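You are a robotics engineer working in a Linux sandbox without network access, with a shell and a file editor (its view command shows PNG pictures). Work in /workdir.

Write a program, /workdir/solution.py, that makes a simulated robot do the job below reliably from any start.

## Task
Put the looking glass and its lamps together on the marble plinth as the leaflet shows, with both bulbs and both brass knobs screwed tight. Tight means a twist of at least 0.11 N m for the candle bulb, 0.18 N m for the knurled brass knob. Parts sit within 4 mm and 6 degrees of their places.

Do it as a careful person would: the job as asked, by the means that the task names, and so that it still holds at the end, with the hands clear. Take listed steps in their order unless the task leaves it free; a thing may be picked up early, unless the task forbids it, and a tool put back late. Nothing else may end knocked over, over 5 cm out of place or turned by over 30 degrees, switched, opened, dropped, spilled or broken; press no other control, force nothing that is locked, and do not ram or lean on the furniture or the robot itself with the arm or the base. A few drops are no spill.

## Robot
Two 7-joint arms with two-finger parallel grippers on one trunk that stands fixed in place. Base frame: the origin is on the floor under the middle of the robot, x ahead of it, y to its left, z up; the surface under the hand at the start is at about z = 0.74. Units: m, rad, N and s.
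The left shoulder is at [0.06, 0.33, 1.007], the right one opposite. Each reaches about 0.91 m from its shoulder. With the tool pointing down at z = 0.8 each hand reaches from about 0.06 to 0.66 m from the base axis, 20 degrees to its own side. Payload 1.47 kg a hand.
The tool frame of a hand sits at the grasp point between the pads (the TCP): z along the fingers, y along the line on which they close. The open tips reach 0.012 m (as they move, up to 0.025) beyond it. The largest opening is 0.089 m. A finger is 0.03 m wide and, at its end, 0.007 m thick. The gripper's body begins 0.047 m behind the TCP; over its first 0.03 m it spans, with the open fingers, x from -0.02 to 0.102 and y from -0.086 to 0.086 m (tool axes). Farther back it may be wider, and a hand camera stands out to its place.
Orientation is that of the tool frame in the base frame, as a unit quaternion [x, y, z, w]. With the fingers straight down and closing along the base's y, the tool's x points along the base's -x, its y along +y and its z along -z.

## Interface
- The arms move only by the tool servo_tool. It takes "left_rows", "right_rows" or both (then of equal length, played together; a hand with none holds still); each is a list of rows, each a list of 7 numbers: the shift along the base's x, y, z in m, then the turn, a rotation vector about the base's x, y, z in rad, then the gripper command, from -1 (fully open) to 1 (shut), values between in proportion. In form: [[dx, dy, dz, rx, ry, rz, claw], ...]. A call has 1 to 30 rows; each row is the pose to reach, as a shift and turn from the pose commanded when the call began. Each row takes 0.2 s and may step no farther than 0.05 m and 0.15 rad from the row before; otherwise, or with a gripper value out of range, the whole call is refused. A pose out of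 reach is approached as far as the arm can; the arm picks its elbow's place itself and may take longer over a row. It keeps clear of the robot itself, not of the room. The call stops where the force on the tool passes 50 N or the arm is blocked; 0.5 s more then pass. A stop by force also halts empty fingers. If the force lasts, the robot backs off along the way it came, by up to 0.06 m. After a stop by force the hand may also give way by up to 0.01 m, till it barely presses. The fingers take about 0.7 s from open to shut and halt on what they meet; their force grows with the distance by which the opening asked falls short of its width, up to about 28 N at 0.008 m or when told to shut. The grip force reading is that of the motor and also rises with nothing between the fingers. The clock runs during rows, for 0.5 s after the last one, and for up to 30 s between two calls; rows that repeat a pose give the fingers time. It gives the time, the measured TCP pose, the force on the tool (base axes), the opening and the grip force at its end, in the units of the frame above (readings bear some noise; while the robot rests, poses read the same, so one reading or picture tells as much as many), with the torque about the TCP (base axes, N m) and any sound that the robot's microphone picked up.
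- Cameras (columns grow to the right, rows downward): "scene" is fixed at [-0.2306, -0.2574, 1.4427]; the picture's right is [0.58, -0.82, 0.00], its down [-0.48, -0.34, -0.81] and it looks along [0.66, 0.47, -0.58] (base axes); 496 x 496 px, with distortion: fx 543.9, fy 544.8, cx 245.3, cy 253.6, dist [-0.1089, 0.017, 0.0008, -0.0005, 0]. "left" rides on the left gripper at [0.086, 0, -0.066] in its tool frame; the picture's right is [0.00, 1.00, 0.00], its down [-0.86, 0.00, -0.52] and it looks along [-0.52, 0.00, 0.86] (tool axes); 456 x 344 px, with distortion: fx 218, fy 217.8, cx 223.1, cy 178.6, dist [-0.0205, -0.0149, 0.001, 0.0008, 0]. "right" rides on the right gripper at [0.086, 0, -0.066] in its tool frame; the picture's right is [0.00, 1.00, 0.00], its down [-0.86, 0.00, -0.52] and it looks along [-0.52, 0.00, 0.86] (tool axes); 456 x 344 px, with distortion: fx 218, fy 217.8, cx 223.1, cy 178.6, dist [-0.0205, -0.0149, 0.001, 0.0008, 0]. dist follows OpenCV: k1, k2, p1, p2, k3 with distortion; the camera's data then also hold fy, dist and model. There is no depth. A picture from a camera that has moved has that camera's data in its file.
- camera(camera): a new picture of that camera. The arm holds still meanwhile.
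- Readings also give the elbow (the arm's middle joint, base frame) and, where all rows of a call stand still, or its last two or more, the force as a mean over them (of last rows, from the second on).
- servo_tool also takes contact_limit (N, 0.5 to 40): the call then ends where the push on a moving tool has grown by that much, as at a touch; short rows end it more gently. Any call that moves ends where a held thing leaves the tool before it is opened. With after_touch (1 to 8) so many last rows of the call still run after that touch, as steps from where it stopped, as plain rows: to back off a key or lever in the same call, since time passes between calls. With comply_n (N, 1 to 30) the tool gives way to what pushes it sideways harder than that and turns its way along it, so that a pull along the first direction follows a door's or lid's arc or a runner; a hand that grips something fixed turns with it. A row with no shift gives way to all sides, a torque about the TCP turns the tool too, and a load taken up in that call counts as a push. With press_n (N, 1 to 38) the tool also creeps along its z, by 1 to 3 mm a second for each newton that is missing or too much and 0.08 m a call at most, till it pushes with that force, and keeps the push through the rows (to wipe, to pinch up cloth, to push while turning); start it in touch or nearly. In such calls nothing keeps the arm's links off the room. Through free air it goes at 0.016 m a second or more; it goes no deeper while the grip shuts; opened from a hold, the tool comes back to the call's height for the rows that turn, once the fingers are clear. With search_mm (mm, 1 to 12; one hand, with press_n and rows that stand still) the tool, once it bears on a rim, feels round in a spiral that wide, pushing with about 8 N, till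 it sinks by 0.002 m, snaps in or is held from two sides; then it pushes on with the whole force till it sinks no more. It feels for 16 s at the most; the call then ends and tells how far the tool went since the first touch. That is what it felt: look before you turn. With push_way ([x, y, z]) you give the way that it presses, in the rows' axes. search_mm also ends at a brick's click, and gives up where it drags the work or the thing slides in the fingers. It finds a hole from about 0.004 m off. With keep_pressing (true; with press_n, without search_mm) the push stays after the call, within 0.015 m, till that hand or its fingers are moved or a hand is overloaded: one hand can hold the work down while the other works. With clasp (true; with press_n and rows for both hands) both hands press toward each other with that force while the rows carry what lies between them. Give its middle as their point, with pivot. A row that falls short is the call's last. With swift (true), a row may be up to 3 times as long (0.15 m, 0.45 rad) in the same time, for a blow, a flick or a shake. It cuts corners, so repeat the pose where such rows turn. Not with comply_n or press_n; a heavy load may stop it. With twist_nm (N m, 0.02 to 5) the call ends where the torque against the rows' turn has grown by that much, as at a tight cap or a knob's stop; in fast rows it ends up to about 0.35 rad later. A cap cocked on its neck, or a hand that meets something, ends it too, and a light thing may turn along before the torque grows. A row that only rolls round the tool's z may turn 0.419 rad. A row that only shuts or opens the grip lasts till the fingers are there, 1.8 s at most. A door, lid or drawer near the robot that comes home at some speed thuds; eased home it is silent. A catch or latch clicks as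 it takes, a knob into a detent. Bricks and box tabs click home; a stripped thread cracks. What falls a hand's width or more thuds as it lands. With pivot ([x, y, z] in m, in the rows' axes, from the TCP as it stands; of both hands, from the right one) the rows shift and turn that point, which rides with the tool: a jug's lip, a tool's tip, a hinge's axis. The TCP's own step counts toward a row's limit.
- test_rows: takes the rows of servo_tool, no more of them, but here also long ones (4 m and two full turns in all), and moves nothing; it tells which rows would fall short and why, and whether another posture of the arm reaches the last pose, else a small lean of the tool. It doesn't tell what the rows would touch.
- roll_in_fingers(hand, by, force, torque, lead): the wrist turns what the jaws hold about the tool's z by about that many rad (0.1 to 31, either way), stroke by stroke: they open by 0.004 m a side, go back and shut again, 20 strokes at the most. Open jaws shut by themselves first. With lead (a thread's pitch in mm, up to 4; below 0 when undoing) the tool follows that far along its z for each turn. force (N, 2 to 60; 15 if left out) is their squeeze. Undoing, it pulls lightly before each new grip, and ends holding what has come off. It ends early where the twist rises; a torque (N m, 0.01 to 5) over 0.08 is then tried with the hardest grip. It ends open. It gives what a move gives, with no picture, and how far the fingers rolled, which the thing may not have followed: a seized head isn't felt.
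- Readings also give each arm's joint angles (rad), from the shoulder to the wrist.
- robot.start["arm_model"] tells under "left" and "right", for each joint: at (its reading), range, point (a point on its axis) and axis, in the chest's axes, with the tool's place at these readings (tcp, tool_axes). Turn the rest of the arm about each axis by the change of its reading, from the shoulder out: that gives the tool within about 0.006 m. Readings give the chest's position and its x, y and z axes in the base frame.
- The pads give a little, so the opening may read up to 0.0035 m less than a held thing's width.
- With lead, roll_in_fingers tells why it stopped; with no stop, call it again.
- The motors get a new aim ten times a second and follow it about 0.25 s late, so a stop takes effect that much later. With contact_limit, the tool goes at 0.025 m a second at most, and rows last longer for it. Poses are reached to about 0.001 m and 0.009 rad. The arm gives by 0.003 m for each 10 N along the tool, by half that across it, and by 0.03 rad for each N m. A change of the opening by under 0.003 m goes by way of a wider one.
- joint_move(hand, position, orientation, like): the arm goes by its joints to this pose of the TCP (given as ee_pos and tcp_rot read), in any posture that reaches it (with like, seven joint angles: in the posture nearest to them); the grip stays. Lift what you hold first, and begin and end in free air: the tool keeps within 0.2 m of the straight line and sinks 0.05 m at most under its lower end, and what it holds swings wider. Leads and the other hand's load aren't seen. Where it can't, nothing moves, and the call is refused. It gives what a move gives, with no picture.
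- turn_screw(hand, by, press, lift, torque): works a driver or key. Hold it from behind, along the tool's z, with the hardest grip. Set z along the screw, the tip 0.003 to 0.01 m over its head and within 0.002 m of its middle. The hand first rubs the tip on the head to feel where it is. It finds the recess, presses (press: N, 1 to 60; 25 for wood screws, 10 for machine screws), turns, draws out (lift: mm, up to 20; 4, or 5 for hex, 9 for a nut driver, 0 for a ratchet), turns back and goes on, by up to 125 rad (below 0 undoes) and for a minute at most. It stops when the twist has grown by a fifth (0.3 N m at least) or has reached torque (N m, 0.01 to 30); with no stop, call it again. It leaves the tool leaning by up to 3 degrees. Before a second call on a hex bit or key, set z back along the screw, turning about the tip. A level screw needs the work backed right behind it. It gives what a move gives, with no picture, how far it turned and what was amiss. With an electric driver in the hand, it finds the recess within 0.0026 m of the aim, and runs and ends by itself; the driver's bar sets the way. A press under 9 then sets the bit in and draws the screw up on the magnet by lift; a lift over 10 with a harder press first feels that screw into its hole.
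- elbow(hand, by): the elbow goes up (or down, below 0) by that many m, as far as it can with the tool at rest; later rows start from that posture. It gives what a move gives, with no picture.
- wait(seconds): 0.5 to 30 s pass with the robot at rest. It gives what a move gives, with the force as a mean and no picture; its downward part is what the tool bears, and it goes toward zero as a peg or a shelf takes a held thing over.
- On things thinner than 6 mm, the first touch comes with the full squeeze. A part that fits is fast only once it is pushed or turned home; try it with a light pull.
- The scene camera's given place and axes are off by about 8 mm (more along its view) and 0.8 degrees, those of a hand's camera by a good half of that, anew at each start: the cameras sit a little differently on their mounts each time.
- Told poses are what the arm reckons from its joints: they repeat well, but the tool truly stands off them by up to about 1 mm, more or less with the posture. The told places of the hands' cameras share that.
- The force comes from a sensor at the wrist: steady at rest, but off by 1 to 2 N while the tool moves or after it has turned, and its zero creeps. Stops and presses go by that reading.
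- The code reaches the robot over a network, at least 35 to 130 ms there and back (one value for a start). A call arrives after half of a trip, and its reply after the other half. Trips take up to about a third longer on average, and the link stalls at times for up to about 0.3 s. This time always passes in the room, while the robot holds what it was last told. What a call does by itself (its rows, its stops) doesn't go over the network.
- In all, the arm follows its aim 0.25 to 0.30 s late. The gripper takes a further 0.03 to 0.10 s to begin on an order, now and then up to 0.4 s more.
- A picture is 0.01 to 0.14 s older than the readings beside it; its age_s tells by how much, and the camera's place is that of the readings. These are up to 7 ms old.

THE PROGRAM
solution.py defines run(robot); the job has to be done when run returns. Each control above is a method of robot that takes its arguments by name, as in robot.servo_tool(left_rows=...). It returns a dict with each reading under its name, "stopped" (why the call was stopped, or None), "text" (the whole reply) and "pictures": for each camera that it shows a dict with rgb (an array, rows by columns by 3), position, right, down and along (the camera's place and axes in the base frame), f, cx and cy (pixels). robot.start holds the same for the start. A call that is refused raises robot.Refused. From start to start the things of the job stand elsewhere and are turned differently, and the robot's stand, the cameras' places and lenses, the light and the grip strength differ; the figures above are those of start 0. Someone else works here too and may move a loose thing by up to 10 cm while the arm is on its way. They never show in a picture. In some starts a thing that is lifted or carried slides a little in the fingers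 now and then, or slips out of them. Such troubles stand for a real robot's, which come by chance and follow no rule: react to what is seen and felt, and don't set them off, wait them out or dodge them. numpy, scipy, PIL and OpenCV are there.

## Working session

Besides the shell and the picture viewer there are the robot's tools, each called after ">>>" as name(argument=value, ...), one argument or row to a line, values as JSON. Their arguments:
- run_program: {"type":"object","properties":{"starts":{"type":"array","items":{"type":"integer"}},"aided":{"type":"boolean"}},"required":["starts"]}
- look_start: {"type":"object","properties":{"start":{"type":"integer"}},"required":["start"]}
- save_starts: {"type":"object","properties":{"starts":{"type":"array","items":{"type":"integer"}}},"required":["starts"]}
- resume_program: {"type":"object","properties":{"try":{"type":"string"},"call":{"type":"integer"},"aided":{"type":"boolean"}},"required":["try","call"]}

Start 0 reads:
t: 0.0
left_ee_pos: [0.2531, 0.6807, 1.0849]
left_tcp_rot: [0.0, 1.0, 0.0, 0.0]
left_force: [0.0, 0.0, 0.0]
left_moment: [0.0, 0.0, 0.0]
left_gripper_width: 0.0889
left_finger_force: 0.0
left_joint angles: [-1.621, -0.3, 0.466, 1.974, 0.134, 1.438, 1.951]
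left_elbow: [0.086, 0.2889, 1.3011]
right_ee_pos: [0.4621, -0.0178, 1.0788]
right_tcp_rot: [0.0, 1.0, 0.0, 0.0]
right_force: [0.0, 0.0, 0.0]
right_moment: [0.0, 0.0, 0.0]
right_gripper_width: 0.0889
right_finger_force: 0.1
right_joint angles: [0.478, 0.108, 0.195, 1.592, -0.021, 1.443, -2.466]
right_elbow: [0.129, -0.2831, 1.2929]
chest position: [-0.0001, 0.0, 1.0069]
chest axes: [[1.0, 0.0, 0.0], [0.0, 1.0, 0.0], [0.0, 0.0, 1.0]]
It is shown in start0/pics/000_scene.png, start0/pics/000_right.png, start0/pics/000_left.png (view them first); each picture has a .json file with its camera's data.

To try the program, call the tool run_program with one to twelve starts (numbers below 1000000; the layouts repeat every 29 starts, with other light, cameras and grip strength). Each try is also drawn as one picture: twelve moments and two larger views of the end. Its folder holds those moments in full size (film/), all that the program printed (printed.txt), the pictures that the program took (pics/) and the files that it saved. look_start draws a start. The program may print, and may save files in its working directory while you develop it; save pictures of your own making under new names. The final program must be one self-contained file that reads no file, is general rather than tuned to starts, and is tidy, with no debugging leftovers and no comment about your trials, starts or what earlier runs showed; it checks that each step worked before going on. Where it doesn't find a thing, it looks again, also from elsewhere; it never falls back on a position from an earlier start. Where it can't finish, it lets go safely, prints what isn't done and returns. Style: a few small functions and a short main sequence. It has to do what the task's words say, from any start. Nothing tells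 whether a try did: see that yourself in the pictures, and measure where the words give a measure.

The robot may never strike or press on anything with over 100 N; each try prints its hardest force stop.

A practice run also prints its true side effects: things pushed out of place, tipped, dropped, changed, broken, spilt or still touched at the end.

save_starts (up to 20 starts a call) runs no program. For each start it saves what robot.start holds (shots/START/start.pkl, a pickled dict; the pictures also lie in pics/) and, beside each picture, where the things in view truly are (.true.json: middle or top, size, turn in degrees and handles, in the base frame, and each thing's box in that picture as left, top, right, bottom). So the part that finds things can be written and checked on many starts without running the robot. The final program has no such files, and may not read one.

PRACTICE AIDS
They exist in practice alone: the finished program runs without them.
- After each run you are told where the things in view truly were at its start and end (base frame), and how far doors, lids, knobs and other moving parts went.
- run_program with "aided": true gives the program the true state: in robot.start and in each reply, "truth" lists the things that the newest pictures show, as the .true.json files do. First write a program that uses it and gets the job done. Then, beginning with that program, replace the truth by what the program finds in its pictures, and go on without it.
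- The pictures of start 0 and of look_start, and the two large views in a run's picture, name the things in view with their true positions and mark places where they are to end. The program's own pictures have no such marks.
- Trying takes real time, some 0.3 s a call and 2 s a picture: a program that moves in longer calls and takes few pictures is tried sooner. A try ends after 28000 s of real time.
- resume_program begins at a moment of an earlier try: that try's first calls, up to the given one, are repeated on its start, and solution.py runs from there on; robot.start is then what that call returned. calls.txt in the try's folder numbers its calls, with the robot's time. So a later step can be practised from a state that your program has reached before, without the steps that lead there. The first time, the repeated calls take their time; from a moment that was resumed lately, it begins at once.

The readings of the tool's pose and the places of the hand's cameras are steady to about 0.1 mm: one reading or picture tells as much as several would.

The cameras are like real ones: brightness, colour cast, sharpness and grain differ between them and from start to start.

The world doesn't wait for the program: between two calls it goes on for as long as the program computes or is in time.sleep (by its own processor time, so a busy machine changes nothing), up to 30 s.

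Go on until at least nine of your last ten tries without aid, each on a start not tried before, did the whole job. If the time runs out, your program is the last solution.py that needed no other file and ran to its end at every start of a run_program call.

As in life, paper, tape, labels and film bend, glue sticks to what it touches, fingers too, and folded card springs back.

```bash
cd /workdir; ls -laR . | head -50; for f in start0/pics/*.json; do echo $f; cat $f; echo; done; nproc; python -V
```

```text
.:
total 16
drwxr-xr-x  4 agent agent 4096 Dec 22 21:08 .
drwxr-xr-x 22 root  root  4096 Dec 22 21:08 ..
drwxr-xr-x  2 agent agent 4096 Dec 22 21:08 pics
drwxr-xr-x  3 agent agent 4096 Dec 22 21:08 start0

./pics:
total 8
drwxr-xr-x 2 agent agent 4096 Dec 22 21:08 .
drwxr-xr-x 4 agent agent 4096 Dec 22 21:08 ..

./start0:
total 12
drwxr-xr-x 3 agent agent 4096 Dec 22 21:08 .
drwxr-xr-x 4 agent agent 4096 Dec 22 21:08 ..
drwxr-xr-x 2 agent agent 4096 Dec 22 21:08 pics

./start0/pics:
total 816
drwxr-xr-x 2 agent agent   4096 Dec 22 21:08 .
drwxr-xr-x 3 agent agent   4096 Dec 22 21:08 ..
-rw-r--r-- 1 agent agent    272 Jan  1  1970 000_left.json
-rw-r--r-- 1 agent agent 193311 Jan  1  1970 000_left.png
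-rw-r--r-- 1 agent agent    276 Jan  1  1970 000_right.json
-rw-r--r-- 1 agent agent 228322 Jan  1  1970 000_right.png
-rw-r--r-- 1 agent agent    278 Jan  1  1970 000_scene.json
-rw-r--r-- 1 agent agent 386115 Jan  1  1970 000_scene.png
start0/pics/000_left.json
{"position": [0.1662, 0.6822, 1.1507], "right": [-0.0005, 1.0, -0.0004], "down": [0.8565, 0.0006, 0.5162], "along": [0.5162, -0.0, -0.8565], "f": 218.0, "cx": 223.1, "cy": 178.6, "fy": 217.8, "dist": [-0.0205, -0.0149, 0.001, 0.0008, 0], "model": "radial", "age_s": 0.045}
start0/pics/000_right.json
{"position": [0.3752, -0.0172, 1.1462], "right": [-0.0003, 1.0, -0.0003], "down": [0.8565, 0.0005, 0.5161], "along": [0.5161, -0.0001, -0.8565], "f": 218.0, "cx": 223.1, "cy": 178.6, "fy": 217.8, "dist": [-0.0205, -0.0149, 0.001, 0.0008, 0], "model": "radial", "age_s": 0.031}
start0/pics/000_scene.json
{"position": [-0.2306, -0.2574, 1.4427], "right": [0.5771, -0.8166, 0.0], "down": [-0.4772, -0.3373, -0.8115], "along": [0.6627, 0.4683, -0.5844], "f": 543.9, "cx": 245.3, "cy": 253.6, "fy": 544.8, "dist": [-0.1089, 0.017, 0.0008, -0.0005, 0], "model": "radial", "age_s": 0.057}
2
Python 3.13.15
```

View /workdir/start0/pics/000_scene.png

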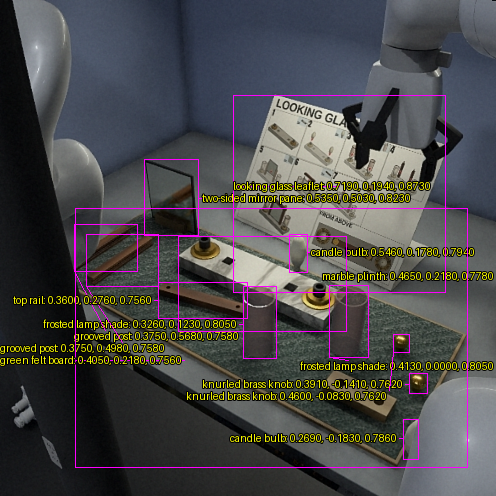

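View /workdir/start0/pics/000_right.png

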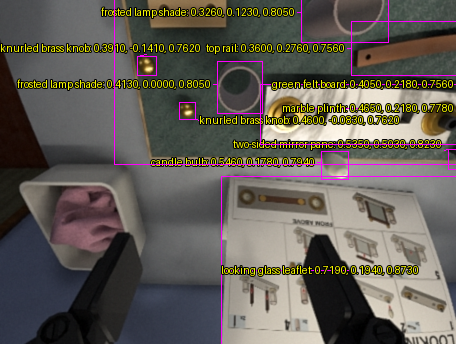

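View /workdir/start0/pics/000_left.png

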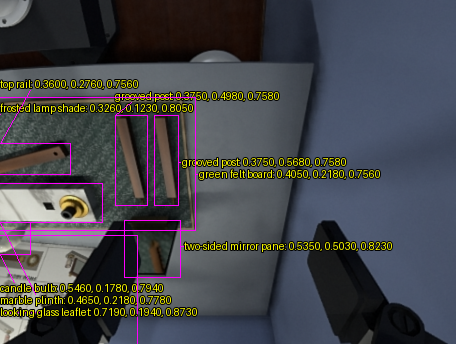

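>>> save_starts(
  starts=[0,1,2,3,4,5,6,7,8,9,10,11,12,13,14,15,16,17,18,19],
)

```text
shots/0: start.pkl, pics/000_scene.true.json, pics/000_right.true.json, pics/000_left.true.json
shots/1: start.pkl, pics/000_scene.true.json, pics/000_right.true.json, pics/000_left.true.json
shots/2: start.pkl, pics/000_scene.true.json, pics/000_right.true.json, pics/000_left.true.json
shots/3: start.pkl, pics/000_scene.true.json, pics/000_right.true.json, pics/000_left.true.json
shots/4: start.pkl, pics/000_scene.true.json, pics/000_right.true.json, pics/000_left.true.json
shots/5: start.pkl, pics/000_scene.true.json, pics/000_right.true.json, pics/000_left.true.json
shots/6: start.pkl, pics/000_scene.true.json, pics/000_right.true.json, pics/000_left.true.json
shots/7: start.pkl, pics/000_scene.true.json, pics/000_right.true.json, pics/000_left.true.json
shots/8: start.pkl, pics/000_scene.true.json, pics/000_right.true.json, pics/000_left.true.json
shots/9: start.pkl, pics/000_scene.true.json, pics/000_right.true.json, pics/000_left.true.json
shots/10: start.pkl, pics/000_scene.true.json, pics/000_right.true.json, pics/000_left.true.json
shots/11: start.pkl, pics/000_scene.true.json, pics/000_right.true.json, pics/000_left.true.json
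shots/12: start.pkl, pics/000_scene.true.json, pics/000_right.true.json, pics/000_left.true.json
shots/13: start.pkl, pics/000_scene.true.json, pics/000_right.true.json, pics/000_left.true.json
shots/14: start.pkl, pics/000_scene.true.json, pics/000_right.true.json, pics/000_left.true.json
shots/15: start.pkl, pics/000_scene.true.json, pics/000_right.true.json, pics/000_left.true.json
shots/16: start.pkl, pics/000_scene.true.json, pics/000_right.true.json, pics/000_left.true.json
shots/17: start.pkl, pics/000_scene.true.json, pics/000_right.true.json, pics/000_left.true.json
shots/18: start.pkl, pics/000_scene.true.json, pics/000_right.true.json, pics/000_left.true.json
shots/19: start.pkl, pics/000_scene.true.json, pics/000_right.true.json, pics/000_left.true.json
```

>>> save_starts(
  starts=[20,21,22,23,24,25,26,27,28,29,30,31,32,33,34,35,36,37,38,39],
)

```text
shots/20: start.pkl, pics/000_scene.true.json, pics/000_right.true.json, pics/000_left.true.json
shots/21: start.pkl, pics/000_scene.true.json, pics/000_right.true.json, pics/000_left.true.json
shots/22: start.pkl, pics/000_scene.true.json, pics/000_right.true.json, pics/000_left.true.json
shots/23: start.pkl, pics/000_scene.true.json, pics/000_right.true.json, pics/000_left.true.json
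shots/24: start.pkl, pics/000_scene.true.json, pics/000_right.true.json, pics/000_left.true.json
shots/25: start.pkl, pics/000_scene.true.json, pics/000_right.true.json, pics/000_left.true.json
shots/26: start.pkl, pics/000_scene.true.json, pics/000_right.true.json, pics/000_left.true.json
shots/27: start.pkl, pics/000_scene.true.json, pics/000_right.true.json, pics/000_left.true.json
shots/28: start.pkl, pics/000_scene.true.json, pics/000_right.true.json, pics/000_left.true.json
shots/29: start.pkl, pics/000_scene.true.json, pics/000_right.true.json, pics/000_left.true.json
shots/30: start.pkl, pics/000_scene.true.json, pics/000_right.true.json, pics/000_left.true.json
shots/31: start.pkl, pics/000_scene.true.json, pics/000_right.true.json, pics/000_left.true.json
shots/32: start.pkl, pics/000_scene.true.json, pics/000_right.true.json, pics/000_left.true.json
shots/33: start.pkl, pics/000_scene.true.json, pics/000_right.true.json, pics/000_left.true.json
shots/34: start.pkl, pics/000_scene.true.json, pics/000_right.true.json, pics/000_left.true.json
shots/35: start.pkl, pics/000_scene.true.json, pics/000_right.true.json, pics/000_left.true.json
shots/36: start.pkl, pics/000_scene.true.json, pics/000_right.true.json, pics/000_left.true.json
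shots/37: start.pkl, pics/000_scene.true.json, pics/000_right.true.json, pics/000_left.true.json
shots/38: start.pkl, pics/000_scene.true.json, pics/000_right.true.json, pics/000_left.true.json
shots/39: start.pkl, pics/000_scene.true.json, pics/000_right.true.json, pics/000_left.true.json
```

```bash
cd /workdir; ls -R shots/0; for f in shots/0/pics/*.true.json; do echo $f; cat $f; echo; done; python -c "
import pickle
s=pickle.load(open('shots/0/start.pkl','rb'))
for k,v in s.items():
    if k=='pictures':
        for c,p in v.items(): print(c,{a:(b if a!='rgb' else b.shape) for a,b in p.items()})
    else: print(k,':',v)
"; pip list 2>/dev/null
```

```text
shots/0:
pics
start.pkl

shots/0/pics:
000_left.json
000_left.png
000_left.true.json
000_right.json
000_right.png
000_right.true.json
000_scene.json
000_scene.png
000_scene.true.json
shots/0/pics/000_left.true.json
{"time_s": 0.0, "things": [{"name": "frosted lamp shade", "centre": [0.326, 0.123, 0.805], "size": [0.054, 0.054, 0.115], "yaw": -113.0, "tilt": 0, "foot_top_z": [0.748, 0.863], "box": [-32, 140, -26, 157]}, {"name": "grooved post", "centre": [0.375, 0.568, 0.758], "size": [0.02, 0.02, 0.2], "yaw": -90.0, "tilt": 90, "foot_top_z": [0.748, 0.768], "box": [154, 115, 178, 205]}, {"name": "frosted lamp shade", "centre": [0.413, 0.0, 0.805], "size": [0.054, 0.054, 0.115], "yaw": 95.0, "tilt": 0, "foot_top_z": [0.748, 0.863]}, {"name": "grooved post", "centre": [0.375, 0.498, 0.758], "size": [0.02, 0.02, 0.2], "yaw": -90.0, "tilt": 90, "foot_top_z": [0.748, 0.768], "box": [115, 115, 147, 205]}, {"name": "two-sided mirror pane", "centre": [0.535, 0.503, 0.823], "size": [0.138, 0.006, 0.15], "yaw": -90.0, "tilt": 0, "foot_top_z": [0.748, 0.898], "box": [124, 220, 180, 277]}, {"name": "top rail", "centre": [0.36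, 0.276, 0.756], "size": [0.18, 0.024, 0.016], "yaw": 102.0, "tilt": 0, "foot_top_z": [0.748, 0.764], "box": [-10, 143, 70, 174]}, {"name": "candle bulb", "centre": [0.546, 0.178, 0.794], "size": [0.035, 0.035, 0.092], "yaw": 65.0, "tilt": 0, "foot_top_z": [0.748, 0.84], "box": [-2, 222, 30, 254]}, {"name": "knurled brass knob", "centre": [0.391, -0.141, 0.762], "size": [0.026, 0.026, 0.029], "yaw": -78.0, "tilt": 0, "foot_top_z": [0.748, 0.777]}, {"name": "candle bulb", "centre": [0.269, -0.183, 0.786], "size": [0.035, 0.035, 0.092], "yaw": -145.0, "tilt": 0, "foot_top_z": [0.74, 0.832]}, {"name": "knurled brass knob", "centre": [0.46, -0.083, 0.762], "size": [0.026, 0.026, 0.029], "yaw": -58.0, "tilt": 0, "foot_top_z": [0.748, 0.777]}, {"name": "marble plinth", "centre": [0.465, 0.218, 0.778], "size": [0.34, 0.09, 0.06], "yaw": -90.0, "tilt": 0, "foot_top_z": [0.748, 0.808], "box": [-32, 183, 102, 222]}, {"name": "green felt board", "centre": [0.405, 0.218, 0.756], "size": [0.78, 0.32, 0.033], "yaw": -90.0, "tilt": 0, "foot_top_z": [0.74, 0.773], "box": [-31, 97, 195, 230]}, {"name": "looking glass leaflet", "centre": [0.719, 0.194, 0.873], "size": [0.42, 0.193, 0.265], "yaw": -96.0, "tilt": 0, "foot_top_z": [0.74, 1.005], "box": [-31, 235, 137, 374]}]}
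shots/0/pics/000_right.true.json
{"time_s": 0.0, "things": [{"name": "frosted lamp shade", "centre": [0.326, 0.123, 0.805], "size": [0.054, 0.054, 0.115], "yaw": -113.0, "tilt": 0, "foot_top_z": [0.748, 0.863], "box": [301, -22, 388, 42]}, {"name": "grooved post", "centre": [0.375, 0.568, 0.758], "size": [0.02, 0.02, 0.2], "yaw": -90.0, "tilt": 90, "foot_top_z": [0.748, 0.768]}, {"name": "frosted lamp shade", "centre": [0.413, 0.0, 0.805], "size": [0.054, 0.054, 0.115], "yaw": 95.0, "tilt": 0, "foot_top_z": [0.748, 0.863], "box": [217, 61, 262, 113]}, {"name": "grooved post", "centre": [0.375, 0.498, 0.758], "size": [0.02, 0.02, 0.2], "yaw": -90.0, "tilt": 90, "foot_top_z": [0.748, 0.768]}, {"name": "two-sided mirror pane", "centre": [0.535, 0.503, 0.823], "size": [0.138, 0.006, 0.15], "yaw": -90.0, "tilt": 0, "foot_top_z": [0.748, 0.898], "box": [448, 149, 480, 169]}, {"name": "top rail", "centre": [0.36, 0.276, 0.756], "size": [0.18, 0.024, 0.016], "yaw": 102.0, "tilt": 0, "foot_top_z": [0.748, 0.764], "box": [351, 21, 473, 75]}, {"name": "candle bulb", "centre": [0.546, 0.178, 0.794], "size": [0.035, 0.035, 0.092], "yaw": 65.0, "tilt": 0, "foot_top_z": [0.748, 0.84], "box": [321, 151, 348, 179]}, {"name": "knurled brass knob", "centre": [0.391, -0.141, 0.762], "size": [0.026, 0.026, 0.029], "yaw": -78.0, "tilt": 0, "foot_top_z": [0.748, 0.777], "box": [137, 56, 156, 75]}, {"name": "candle bulb", "centre": [0.269, -0.183, 0.786], "size": [0.035, 0.035, 0.092], "yaw": -145.0, "tilt": 0, "foot_top_z": [0.74, 0.832]}, {"name": "knurled brass knob", "centre": [0.46, -0.083, 0.762], "size": [0.026, 0.026, 0.029], "yaw": -58.0, "tilt": 0, "foot_top_z": [0.748, 0.777], "box": [179, 102, 195, 119]}, {"name": "marble plinth", "centre": [0.465, 0.218, 0.778], "size": [0.34, 0.09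, 0.06], "yaw": -90.0, "tilt": 0, "foot_top_z": [0.748, 0.808], "box": [260, 84, 470, 144]}, {"name": "green felt board", "centre": [0.405, 0.218, 0.756], "size": [0.78, 0.32, 0.033], "yaw": -90.0, "tilt": 0, "foot_top_z": [0.74, 0.773], "box": [114, -21, 480, 164]}, {"name": "looking glass leaflet", "centre": [0.719, 0.194, 0.873], "size": [0.42, 0.193, 0.265], "yaw": -96.0, "tilt": 0, "foot_top_z": [0.74, 1.005], "box": [221, 176, 476, 366]}]}
shots/0/pics/000_scene.true.json
{"time_s": 0.0, "things": [{"name": "frosted lamp shade", "centre": [0.326, 0.123, 0.805], "size": [0.054, 0.054, 0.115], "yaw": -113.0, "tilt": 0, "foot_top_z": [0.748, 0.863], "box": [243, 286, 276, 358]}, {"name": "grooved post", "centre": [0.375, 0.568, 0.758], "size": [0.02, 0.02, 0.2], "yaw": -90.0, "tilt": 90, "foot_top_z": [0.748, 0.768], "box": [74, 224, 137, 271]}, {"name": "frosted lamp shade", "centre": [0.413, 0.0, 0.805], "size": [0.054, 0.054, 0.115], "yaw": 95.0, "tilt": 0, "foot_top_z": [0.748, 0.863], "box": [329, 285, 368, 357]}, {"name": "grooved post", "centre": [0.375, 0.498, 0.758], "size": [0.02, 0.02, 0.2], "yaw": -90.0, "tilt": 90, "foot_top_z": [0.748, 0.768], "box": [86, 234, 158, 286]}, {"name": "two-sided mirror pane", "centre": [0.535, 0.503, 0.823], "size": [0.138, 0.006, 0.15], "yaw": -90.0, "tilt": 0, "foot_top_z": [0.748, 0.898], "box": [144, 159, 198, 235]}, {"name": "top rail", "centre": [0.36, 0.276, 0.756], "size": [0.18, 0.024, 0.016], "yaw": 102.0, "tilt": 0, "foot_top_z": [0.748, 0.764], "box": [158, 282, 247, 318]}, {"name": "candle bulb", "centre": [0.546, 0.178, 0.794], "size": [0.035, 0.035, 0.092], "yaw": 65.0, "tilt": 0, "foot_top_z": [0.748, 0.84], "box": [289, 234, 307, 272]}, {"name": "knurled brass knob", "centre": [0.391, -0.141, 0.762], "size":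 [0.026, 0.026, 0.029], "yaw": -78.0, "tilt": 0, "foot_top_z": [0.748, 0.777], "box": [409, 373, 427, 393]}, {"name": "candle bulb", "centre": [0.269, -0.183, 0.786], "size": [0.035, 0.035, 0.092], "yaw": -145.0, "tilt": 0, "foot_top_z": [0.74, 0.832], "box": [403, 419, 418, 459]}, {"name": "knurled brass knob", "centre": [0.46, -0.083, 0.762], "size": [0.026, 0.026, 0.029], "yaw": -58.0, "tilt": 0, "foot_top_z": [0.748, 0.777], "box": [393, 334, 409, 352]}, {"name": "marble plinth", "centre": [0.465, 0.218, 0.778], "size": [0.34, 0.09, 0.06], "yaw": -90.0, "tilt": 0, "foot_top_z": [0.748, 0.808], "box": [178, 236, 346, 331]}, {"name": "green felt board", "centre": [0.405, 0.218, 0.756], "size": [0.78, 0.32, 0.033], "yaw": -90.0, "tilt": 0, "foot_top_z": [0.74, 0.773], "box": [75, 208, 467, 467]}, {"name": "looking glass leaflet", "centre": [0.719, 0.194, 0.873], "size": [0.42, 0.193, 0.265], "yaw": -96.0, "tilt": 0, "foot_top_z": [0.74, 1.005], "box": [233, 95, 445, 292]}]}
stopped : None
text : t: 0.0
left_ee_pos: [0.2531, 0.6807, 1.0849]
left_tcp_rot: [0.0, 1.0, 0.0, 0.0]
left_force: [0.0, 0.0, 0.0]
left_moment: [0.0, 0.0, 0.0]
left_gripper_width: 0.0889
left_finger_force: 0.0
left_joint angles: [-1.621, -0.3, 0.466, 1.974, 0.134, 1.438, 1.951]
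left_elbow: [0.086, 0.2889, 1.3011]
right_ee_pos: [0.4621, -0.0178, 1.0788]
right_tcp_rot: [0.0, 1.0, 0.0, 0.0]
right_force: [0.0, 0.0, 0.0]
right_moment: [0.0, 0.0, 0.0]
right_gripper_width: 0.0889
right_finger_force: 0.1
right_joint angles: [0.478, 0.108, 0.195, 1.592, -0.021, 1.443, -2.466]
right_elbow: [0.129, -0.2831, 1.2929]
chest position: [-0.0001, 0.0, 1.0069]
chest axes: [[1.0, 0.0, 0.0], [0.0, 1.0, 0.0], [0.0, 0.0, 1.0]]
t : 0.0
left_ee_pos : [0.2531, 0.6807, 1.0849]
left_tcp_rot : [0.0, 1.0, 0.0, 0.0]
left_force : [0.0, 0.0, 0.0]
left_moment : [0.0, 0.0, 0.0]
left_gripper_width : 0.0889
left_finger_force : 0.0
left_joint angles : [-1.621, -0.3, 0.466, 1.974, 0.134, 1.438, 1.951]
left_elbow : [0.086, 0.2889, 1.3011]
right_ee_pos : [0.4621, -0.0178, 1.0788]
right_tcp_rot : [0.0, 1.0, 0.0, 0.0]
right_force : [0.0, 0.0, 0.0]
right_moment : [0.0, 0.0, 0.0]
right_gripper_width : 0.0889
right_finger_force : 0.1
right_joint angles : [0.478, 0.108, 0.195, 1.592, -0.021, 1.443, -2.466]
right_elbow : [0.129, -0.2831, 1.2929]
chest position : [-0.0001, 0.0, 1.0069]
chest axes : [[1.0, 0.0, 0.0], [0.0, 1.0, 0.0], [0.0, 0.0, 1.0]]
scene {'position': array([-0.2306, -0.2574,  1.4427]), 'right': array([ 0.5771, -0.8166,  0.    ]), 'down': array([-0.4772, -0.3373, -0.8115]), 'along': array([ 0.6627,  0.4683, -0.5844]), 'f': 543.9, 'cx': 245.3, 'cy': 253.6, 'fy': 544.8, 'dist': array([-0.1089,  0.017 ,  0.0008, -0.0005,  0.    ]), 'model': 'radial', 'age_s': 0.057, 'rgb': (496, 496, 3)}
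right {'position': array([ 0.3752, -0.0172,  1.1462]), 'right': array([-3.e-04,  1.e+00, -3.e-04]), 'down': array([8.565e-01, 5.000e-04, 5.161e-01]), 'along': array([ 5.161e-01, -1.000e-04, -8.565e-01]), 'f': 218.0, 'cx': 223.1, 'cy': 178.6, 'fy': 217.8, 'dist': array([-0.0205, -0.0149,  0.001 ,  0.0008,  0.    ]), 'model': 'radial', 'age_s': 0.031, 'rgb': (344, 456, 3)}
left {'position': array([0.1662, 0.6822, 1.1507]), 'right': array([-5.e-04,  1.e+00, -4.e-04]), 'down': array([8.565e-01, 6.000e-04, 5.162e-01]), 'along': array([ 0.5162, -0.    , -0.8565]), 'f': 218.0, 'cx': 223.1, 'cy': 178.6, 'fy': 217.8, 'dist': array([-0.0205, -0.0149,  0.001 ,  0.0008,  0.    ]), 'model': 'radial', 'age_s': 0.045, 'rgb': (344, 456, 3)}
arm_model : {'left': {'at': [-1.62176, -0.3002, 0.4667, 1.97432, 0.13456, 1.4385, 1.95075], 'range': [[-3.05433, 3.05433], [-2.02458, 2.05949], [-3.05433, 3.05433], [-0.05236, 3.15905], [-3.05433, 3.05433], [-1.65806, 3.10669], [-3.05433, 3.05433]], 'point': [[0.06, 0.33, 0.0], [0.06, 0.33, 0.0], [0.0644, 0.2435, 0.2799], [0.0857, 0.2894, 0.2938], [0.225, 0.6103, 0.3246], [0.225, 0.6103, 0.3246], [0.2531, 0.6809, 0.2276]], 'axis': [[0.0, 0.0, -1.0], [-0.9987, -0.051, 0.0], [-0.0151, 0.2952, -0.9553], [-0.9138, 0.3838, 0.133], [-0.3674, -0.9206, 0.1322], [-0.9288, 0.3707, 0.0], [0.0001, 0.0003, 1.0]], 'slides': [False, False, False, False, False, False, False], 'tcp': [0.2531, 0.6808, 0.0778], 'tool_axes': [[-1.0, -0.0002, 0.0001], [-0.0002, 1.0, -0.0003], [-0.0001, -0.0003, -1.0]]}, 'right': {'at': [0.47857, 0.10891, 0.19565, 1.59226, -0.02147, 1.44251, -2.46598], 'range': [[-3.05433, 3.05433], [-2.02458, 2.05949], [-3.05433, 3.05433], [-0.05236, 3.15905], [-3.05433, 3.05433], [-1.65806, 3.10669], [-3.05433, 3.05433]], 'point': [[0.06, -0.33, 0.0], [0.06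, -0.33, 0.0], [0.0883, -0.3153, 0.2913], [0.129, -0.2827, 0.2857], [0.4028, -0.0653, 0.3187], [0.4028, -0.0653, 0.3187], [0.4621, -0.0177, 0.2217]], 'axis': [[0.0, 0.0, 1.0], [-0.4606, 0.8876, 0.0], [0.0965, 0.0501, 0.9941], [-0.6233, 0.7817, 0.0211], [0.7737, 0.6205, -0.128], [-0.6256, 0.7801, -0.0001], [0.0, -0.0001, -1.0]], 'slides': [False, False, False, False, False, False, False], 'tcp': [0.4621, -0.0178, 0.0719], 'tool_axes': [[-1.0, -0.0002, 0.0], [-0.0002, 1.0, -0.0001], [0.0, -0.0001, -1.0]]}}
```

```bash
cd /workdir; mkdir -p dev v; cat > dev/lay.py <<'E'
import json,glob,pickle
import numpy as np
for s in range(30):
    T={}
    for c in ['scene','left','right']:
        for t in json.load(open(f'shots/{s}/pics/000_{c}.true.json'))['things']:
            T[(t['name'],tuple(t['centre']))]=t
    st=pickle.load(open(f'shots/{s}/start.pkl','rb'))
    print('==',s,st['left_ee_pos'],st['right_ee_pos'],st['chest position'],st['pictures']['scene']['position'])
    print('; '.join(f"{k[0].split()[-1]} {t['centre'][0]:.3f},{t['centre'][1]:.3f},{t['foot_top_z'][0]:.3f}"+(f" y{t['yaw']:.0f}" if k[0].split()[-1] not in('bulb','knob','shade') else '') for k,t in sorted(T.items())))
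E
python dev/lay.py; python -c "
from PIL import Image
im=Image.open('shots/0/pics/000_scene.png').crop((60,80,480,480)).resize((1260,1200),Image.LANCZOS).save('v/a.png')"
```

```text
== 0 [0.2531, 0.6807, 1.0849] [0.4621, -0.0178, 1.0788] [-0.0001, 0.0, 1.0069] [-0.2306 -0.2574  1.4427]
bulb 0.269,-0.183,0.740; bulb 0.546,0.178,0.748; shade 0.326,0.123,0.748; shade 0.413,0.000,0.748; board 0.405,0.218,0.740 y-90; post 0.375,0.498,0.748 y-90; post 0.375,0.568,0.748 y-90; knob 0.391,-0.141,0.748; knob 0.460,-0.083,0.748; leaflet 0.719,0.194,0.740 y-96; plinth 0.465,0.218,0.748 y-90; rail 0.360,0.276,0.748 y102; pane 0.535,0.503,0.748 y-90
== 1 [0.4289, 0.1742, 0.9987] [0.3602, -0.1551, 1.088] [-0.0001, 0.0, 1.0069] [ 0.1684 -0.6707  1.4443]
bulb 0.411,-0.068,0.748; bulb 0.607,-0.237,0.748; shade 0.300,-0.028,0.748; shade 0.547,-0.119,0.748; board 0.455,0.118,0.740 y-90; post 0.425,0.398,0.748 y-90; post 0.425,0.468,0.748 y-90; knob 0.405,-0.344,0.734; knob 0.481,-0.241,0.748; leaflet 0.766,0.057,0.740 y-94; plinth 0.515,0.118,0.748 y-90; rail 0.374,0.136,0.748 y-139; pane 0.585,0.403,0.748 y-90
== 2 [0.3765, 0.1082, 1.0716] [0.4107, -0.2131, 1.0767] [-0.0001, -0.0, 1.0071] [-0.0756 -0.3577  1.4543]
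bulb 0.298,-0.209,0.748; bulb 0.622,-0.220,0.740; shade 0.466,-0.231,0.748; shade 0.596,-0.119,0.748; board 0.455,0.118,0.740 y-90; post 0.425,0.398,0.748 y-90; post 0.425,0.468,0.748 y-90; knob 0.394,0.116,0.748; knob 0.478,-0.090,0.748; plinth 0.515,0.118,0.748 y-90; rail 0.319,0.164,0.748 y84; pane 0.585,0.403,0.748 y-90
== 3 [0.4335, 0.2498, 1.0859] [0.438, -0.15, 1.0108] [0.0003, 0.0001, 1.0072] [-0.1191 -0.7369  2.2488]
bulb 0.695,0.153,0.748; bulb 0.743,-0.106,0.729; shade 0.514,-0.304,0.735; shade 0.621,-0.113,0.748; board 0.555,0.168,0.740 y-90; post 0.525,0.448,0.748 y-90; post 0.525,0.518,0.748 y-90; knob 0.492,0.026,0.748; knob 0.504,-0.111,0.748; plinth 0.615,0.168,0.748 y-90; rail 0.461,0.160,0.748 y-35; pane 0.685,0.453,0.748 y-90
== 4 [0.373, 0.1195, 1.0937] [0.4149, -0.205, 1.0566] [-0.0001, 0.0, 1.007] [ 0.1417 -1.0188  2.079 ]
bulb 0.402,-0.189,0.748; bulb 0.462,-0.154,0.748; shade 0.297,-0.116,0.748; shade 0.425,-0.051,0.748; board 0.455,0.118,0.740 y-90; post 0.425,0.398,0.748 y-90; post 0.425,0.468,0.748 y-90; knob 0.368,0.262,0.748; knob 0.419,-0.259,0.748; plinth 0.515,0.118,0.748 y-90; rail 0.351,0.132,0.748 y-140; pane 0.585,0.403,0.748 y-90
== 5 [0.4191, 0.1962, 1.018] [0.3709, -0.1253, 1.0753] [0.0001, 0.0001, 1.007] [ 0.1813 -0.6063  1.4471]
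bulb 0.281,0.032,0.740; bulb 0.480,-0.267,0.734; shade 0.377,0.066,0.748; shade 0.543,-0.122,0.748; board 0.455,0.168,0.740 y-90; post 0.425,0.448,0.748 y-90; post 0.425,0.518,0.748 y-90; knob 0.302,0.192,0.748; knob 0.463,0.379,0.748; leaflet 0.748,0.056,0.740 y-87; plinth 0.515,0.168,0.748 y-90; rail 0.341,0.335,0.748 y4; pane 0.585,0.453,0.748 y-90
== 6 [0.4158, 0.2026, 1.0725] [0.442, -0.1372, 1.0228] [0.0, 0.0001, 1.0071] [ 0.0159 -0.3529  1.6776]Traceback (most recent call last):
  File "/workdir/dev/lay.py", line 10, in <module>
    print('; '.join(f"{k[0].split()[-1]} {t['centre'][0]:.3f},{t['centre'][1]:.3f},{t['foot_top_z'][0]:.3f}"+(f" y{t['yaw']:.0f}" if k[0].split()[-1] not in('bulb','knob','shade') else '') for k,t in sorted(T.items())))
          ~~~~~~~~~^^^^^^^^^^^^^^^^^^^^^^^^^^^^^^^^^^^^^^^^^^^^^^^^^^^^^^^^^^^^^^^^^^^^^^^^^^^^^^^^^^^^^^^^^^^^^^^^^^^^^^^^^^^^^^^^^^^^^^^^^^^^^^^^^^^^^^^^^^^^^^^^^^^^^^^^^^^^^^^^^^^^^^^^^^^^^^^^^^^^^^^^^^^^^^^^^^^^^^^
  File "/workdir/dev/lay.py", line 10, in <genexpr>
    print('; '.join(f"{k[0].split()[-1]} {t['centre'][0]:.3f},{t['centre'][1]:.3f},{t['foot_top_z'][0]:.3f}"+(f" y{t['yaw']:.0f}" if k[0].split()[-1] not in('bulb','knob','shade') else '') for k,t in sorted(T.items())))
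                                                                                    ~^^^^^^^^^^^^^^
KeyError: 'foot_top_z'
```

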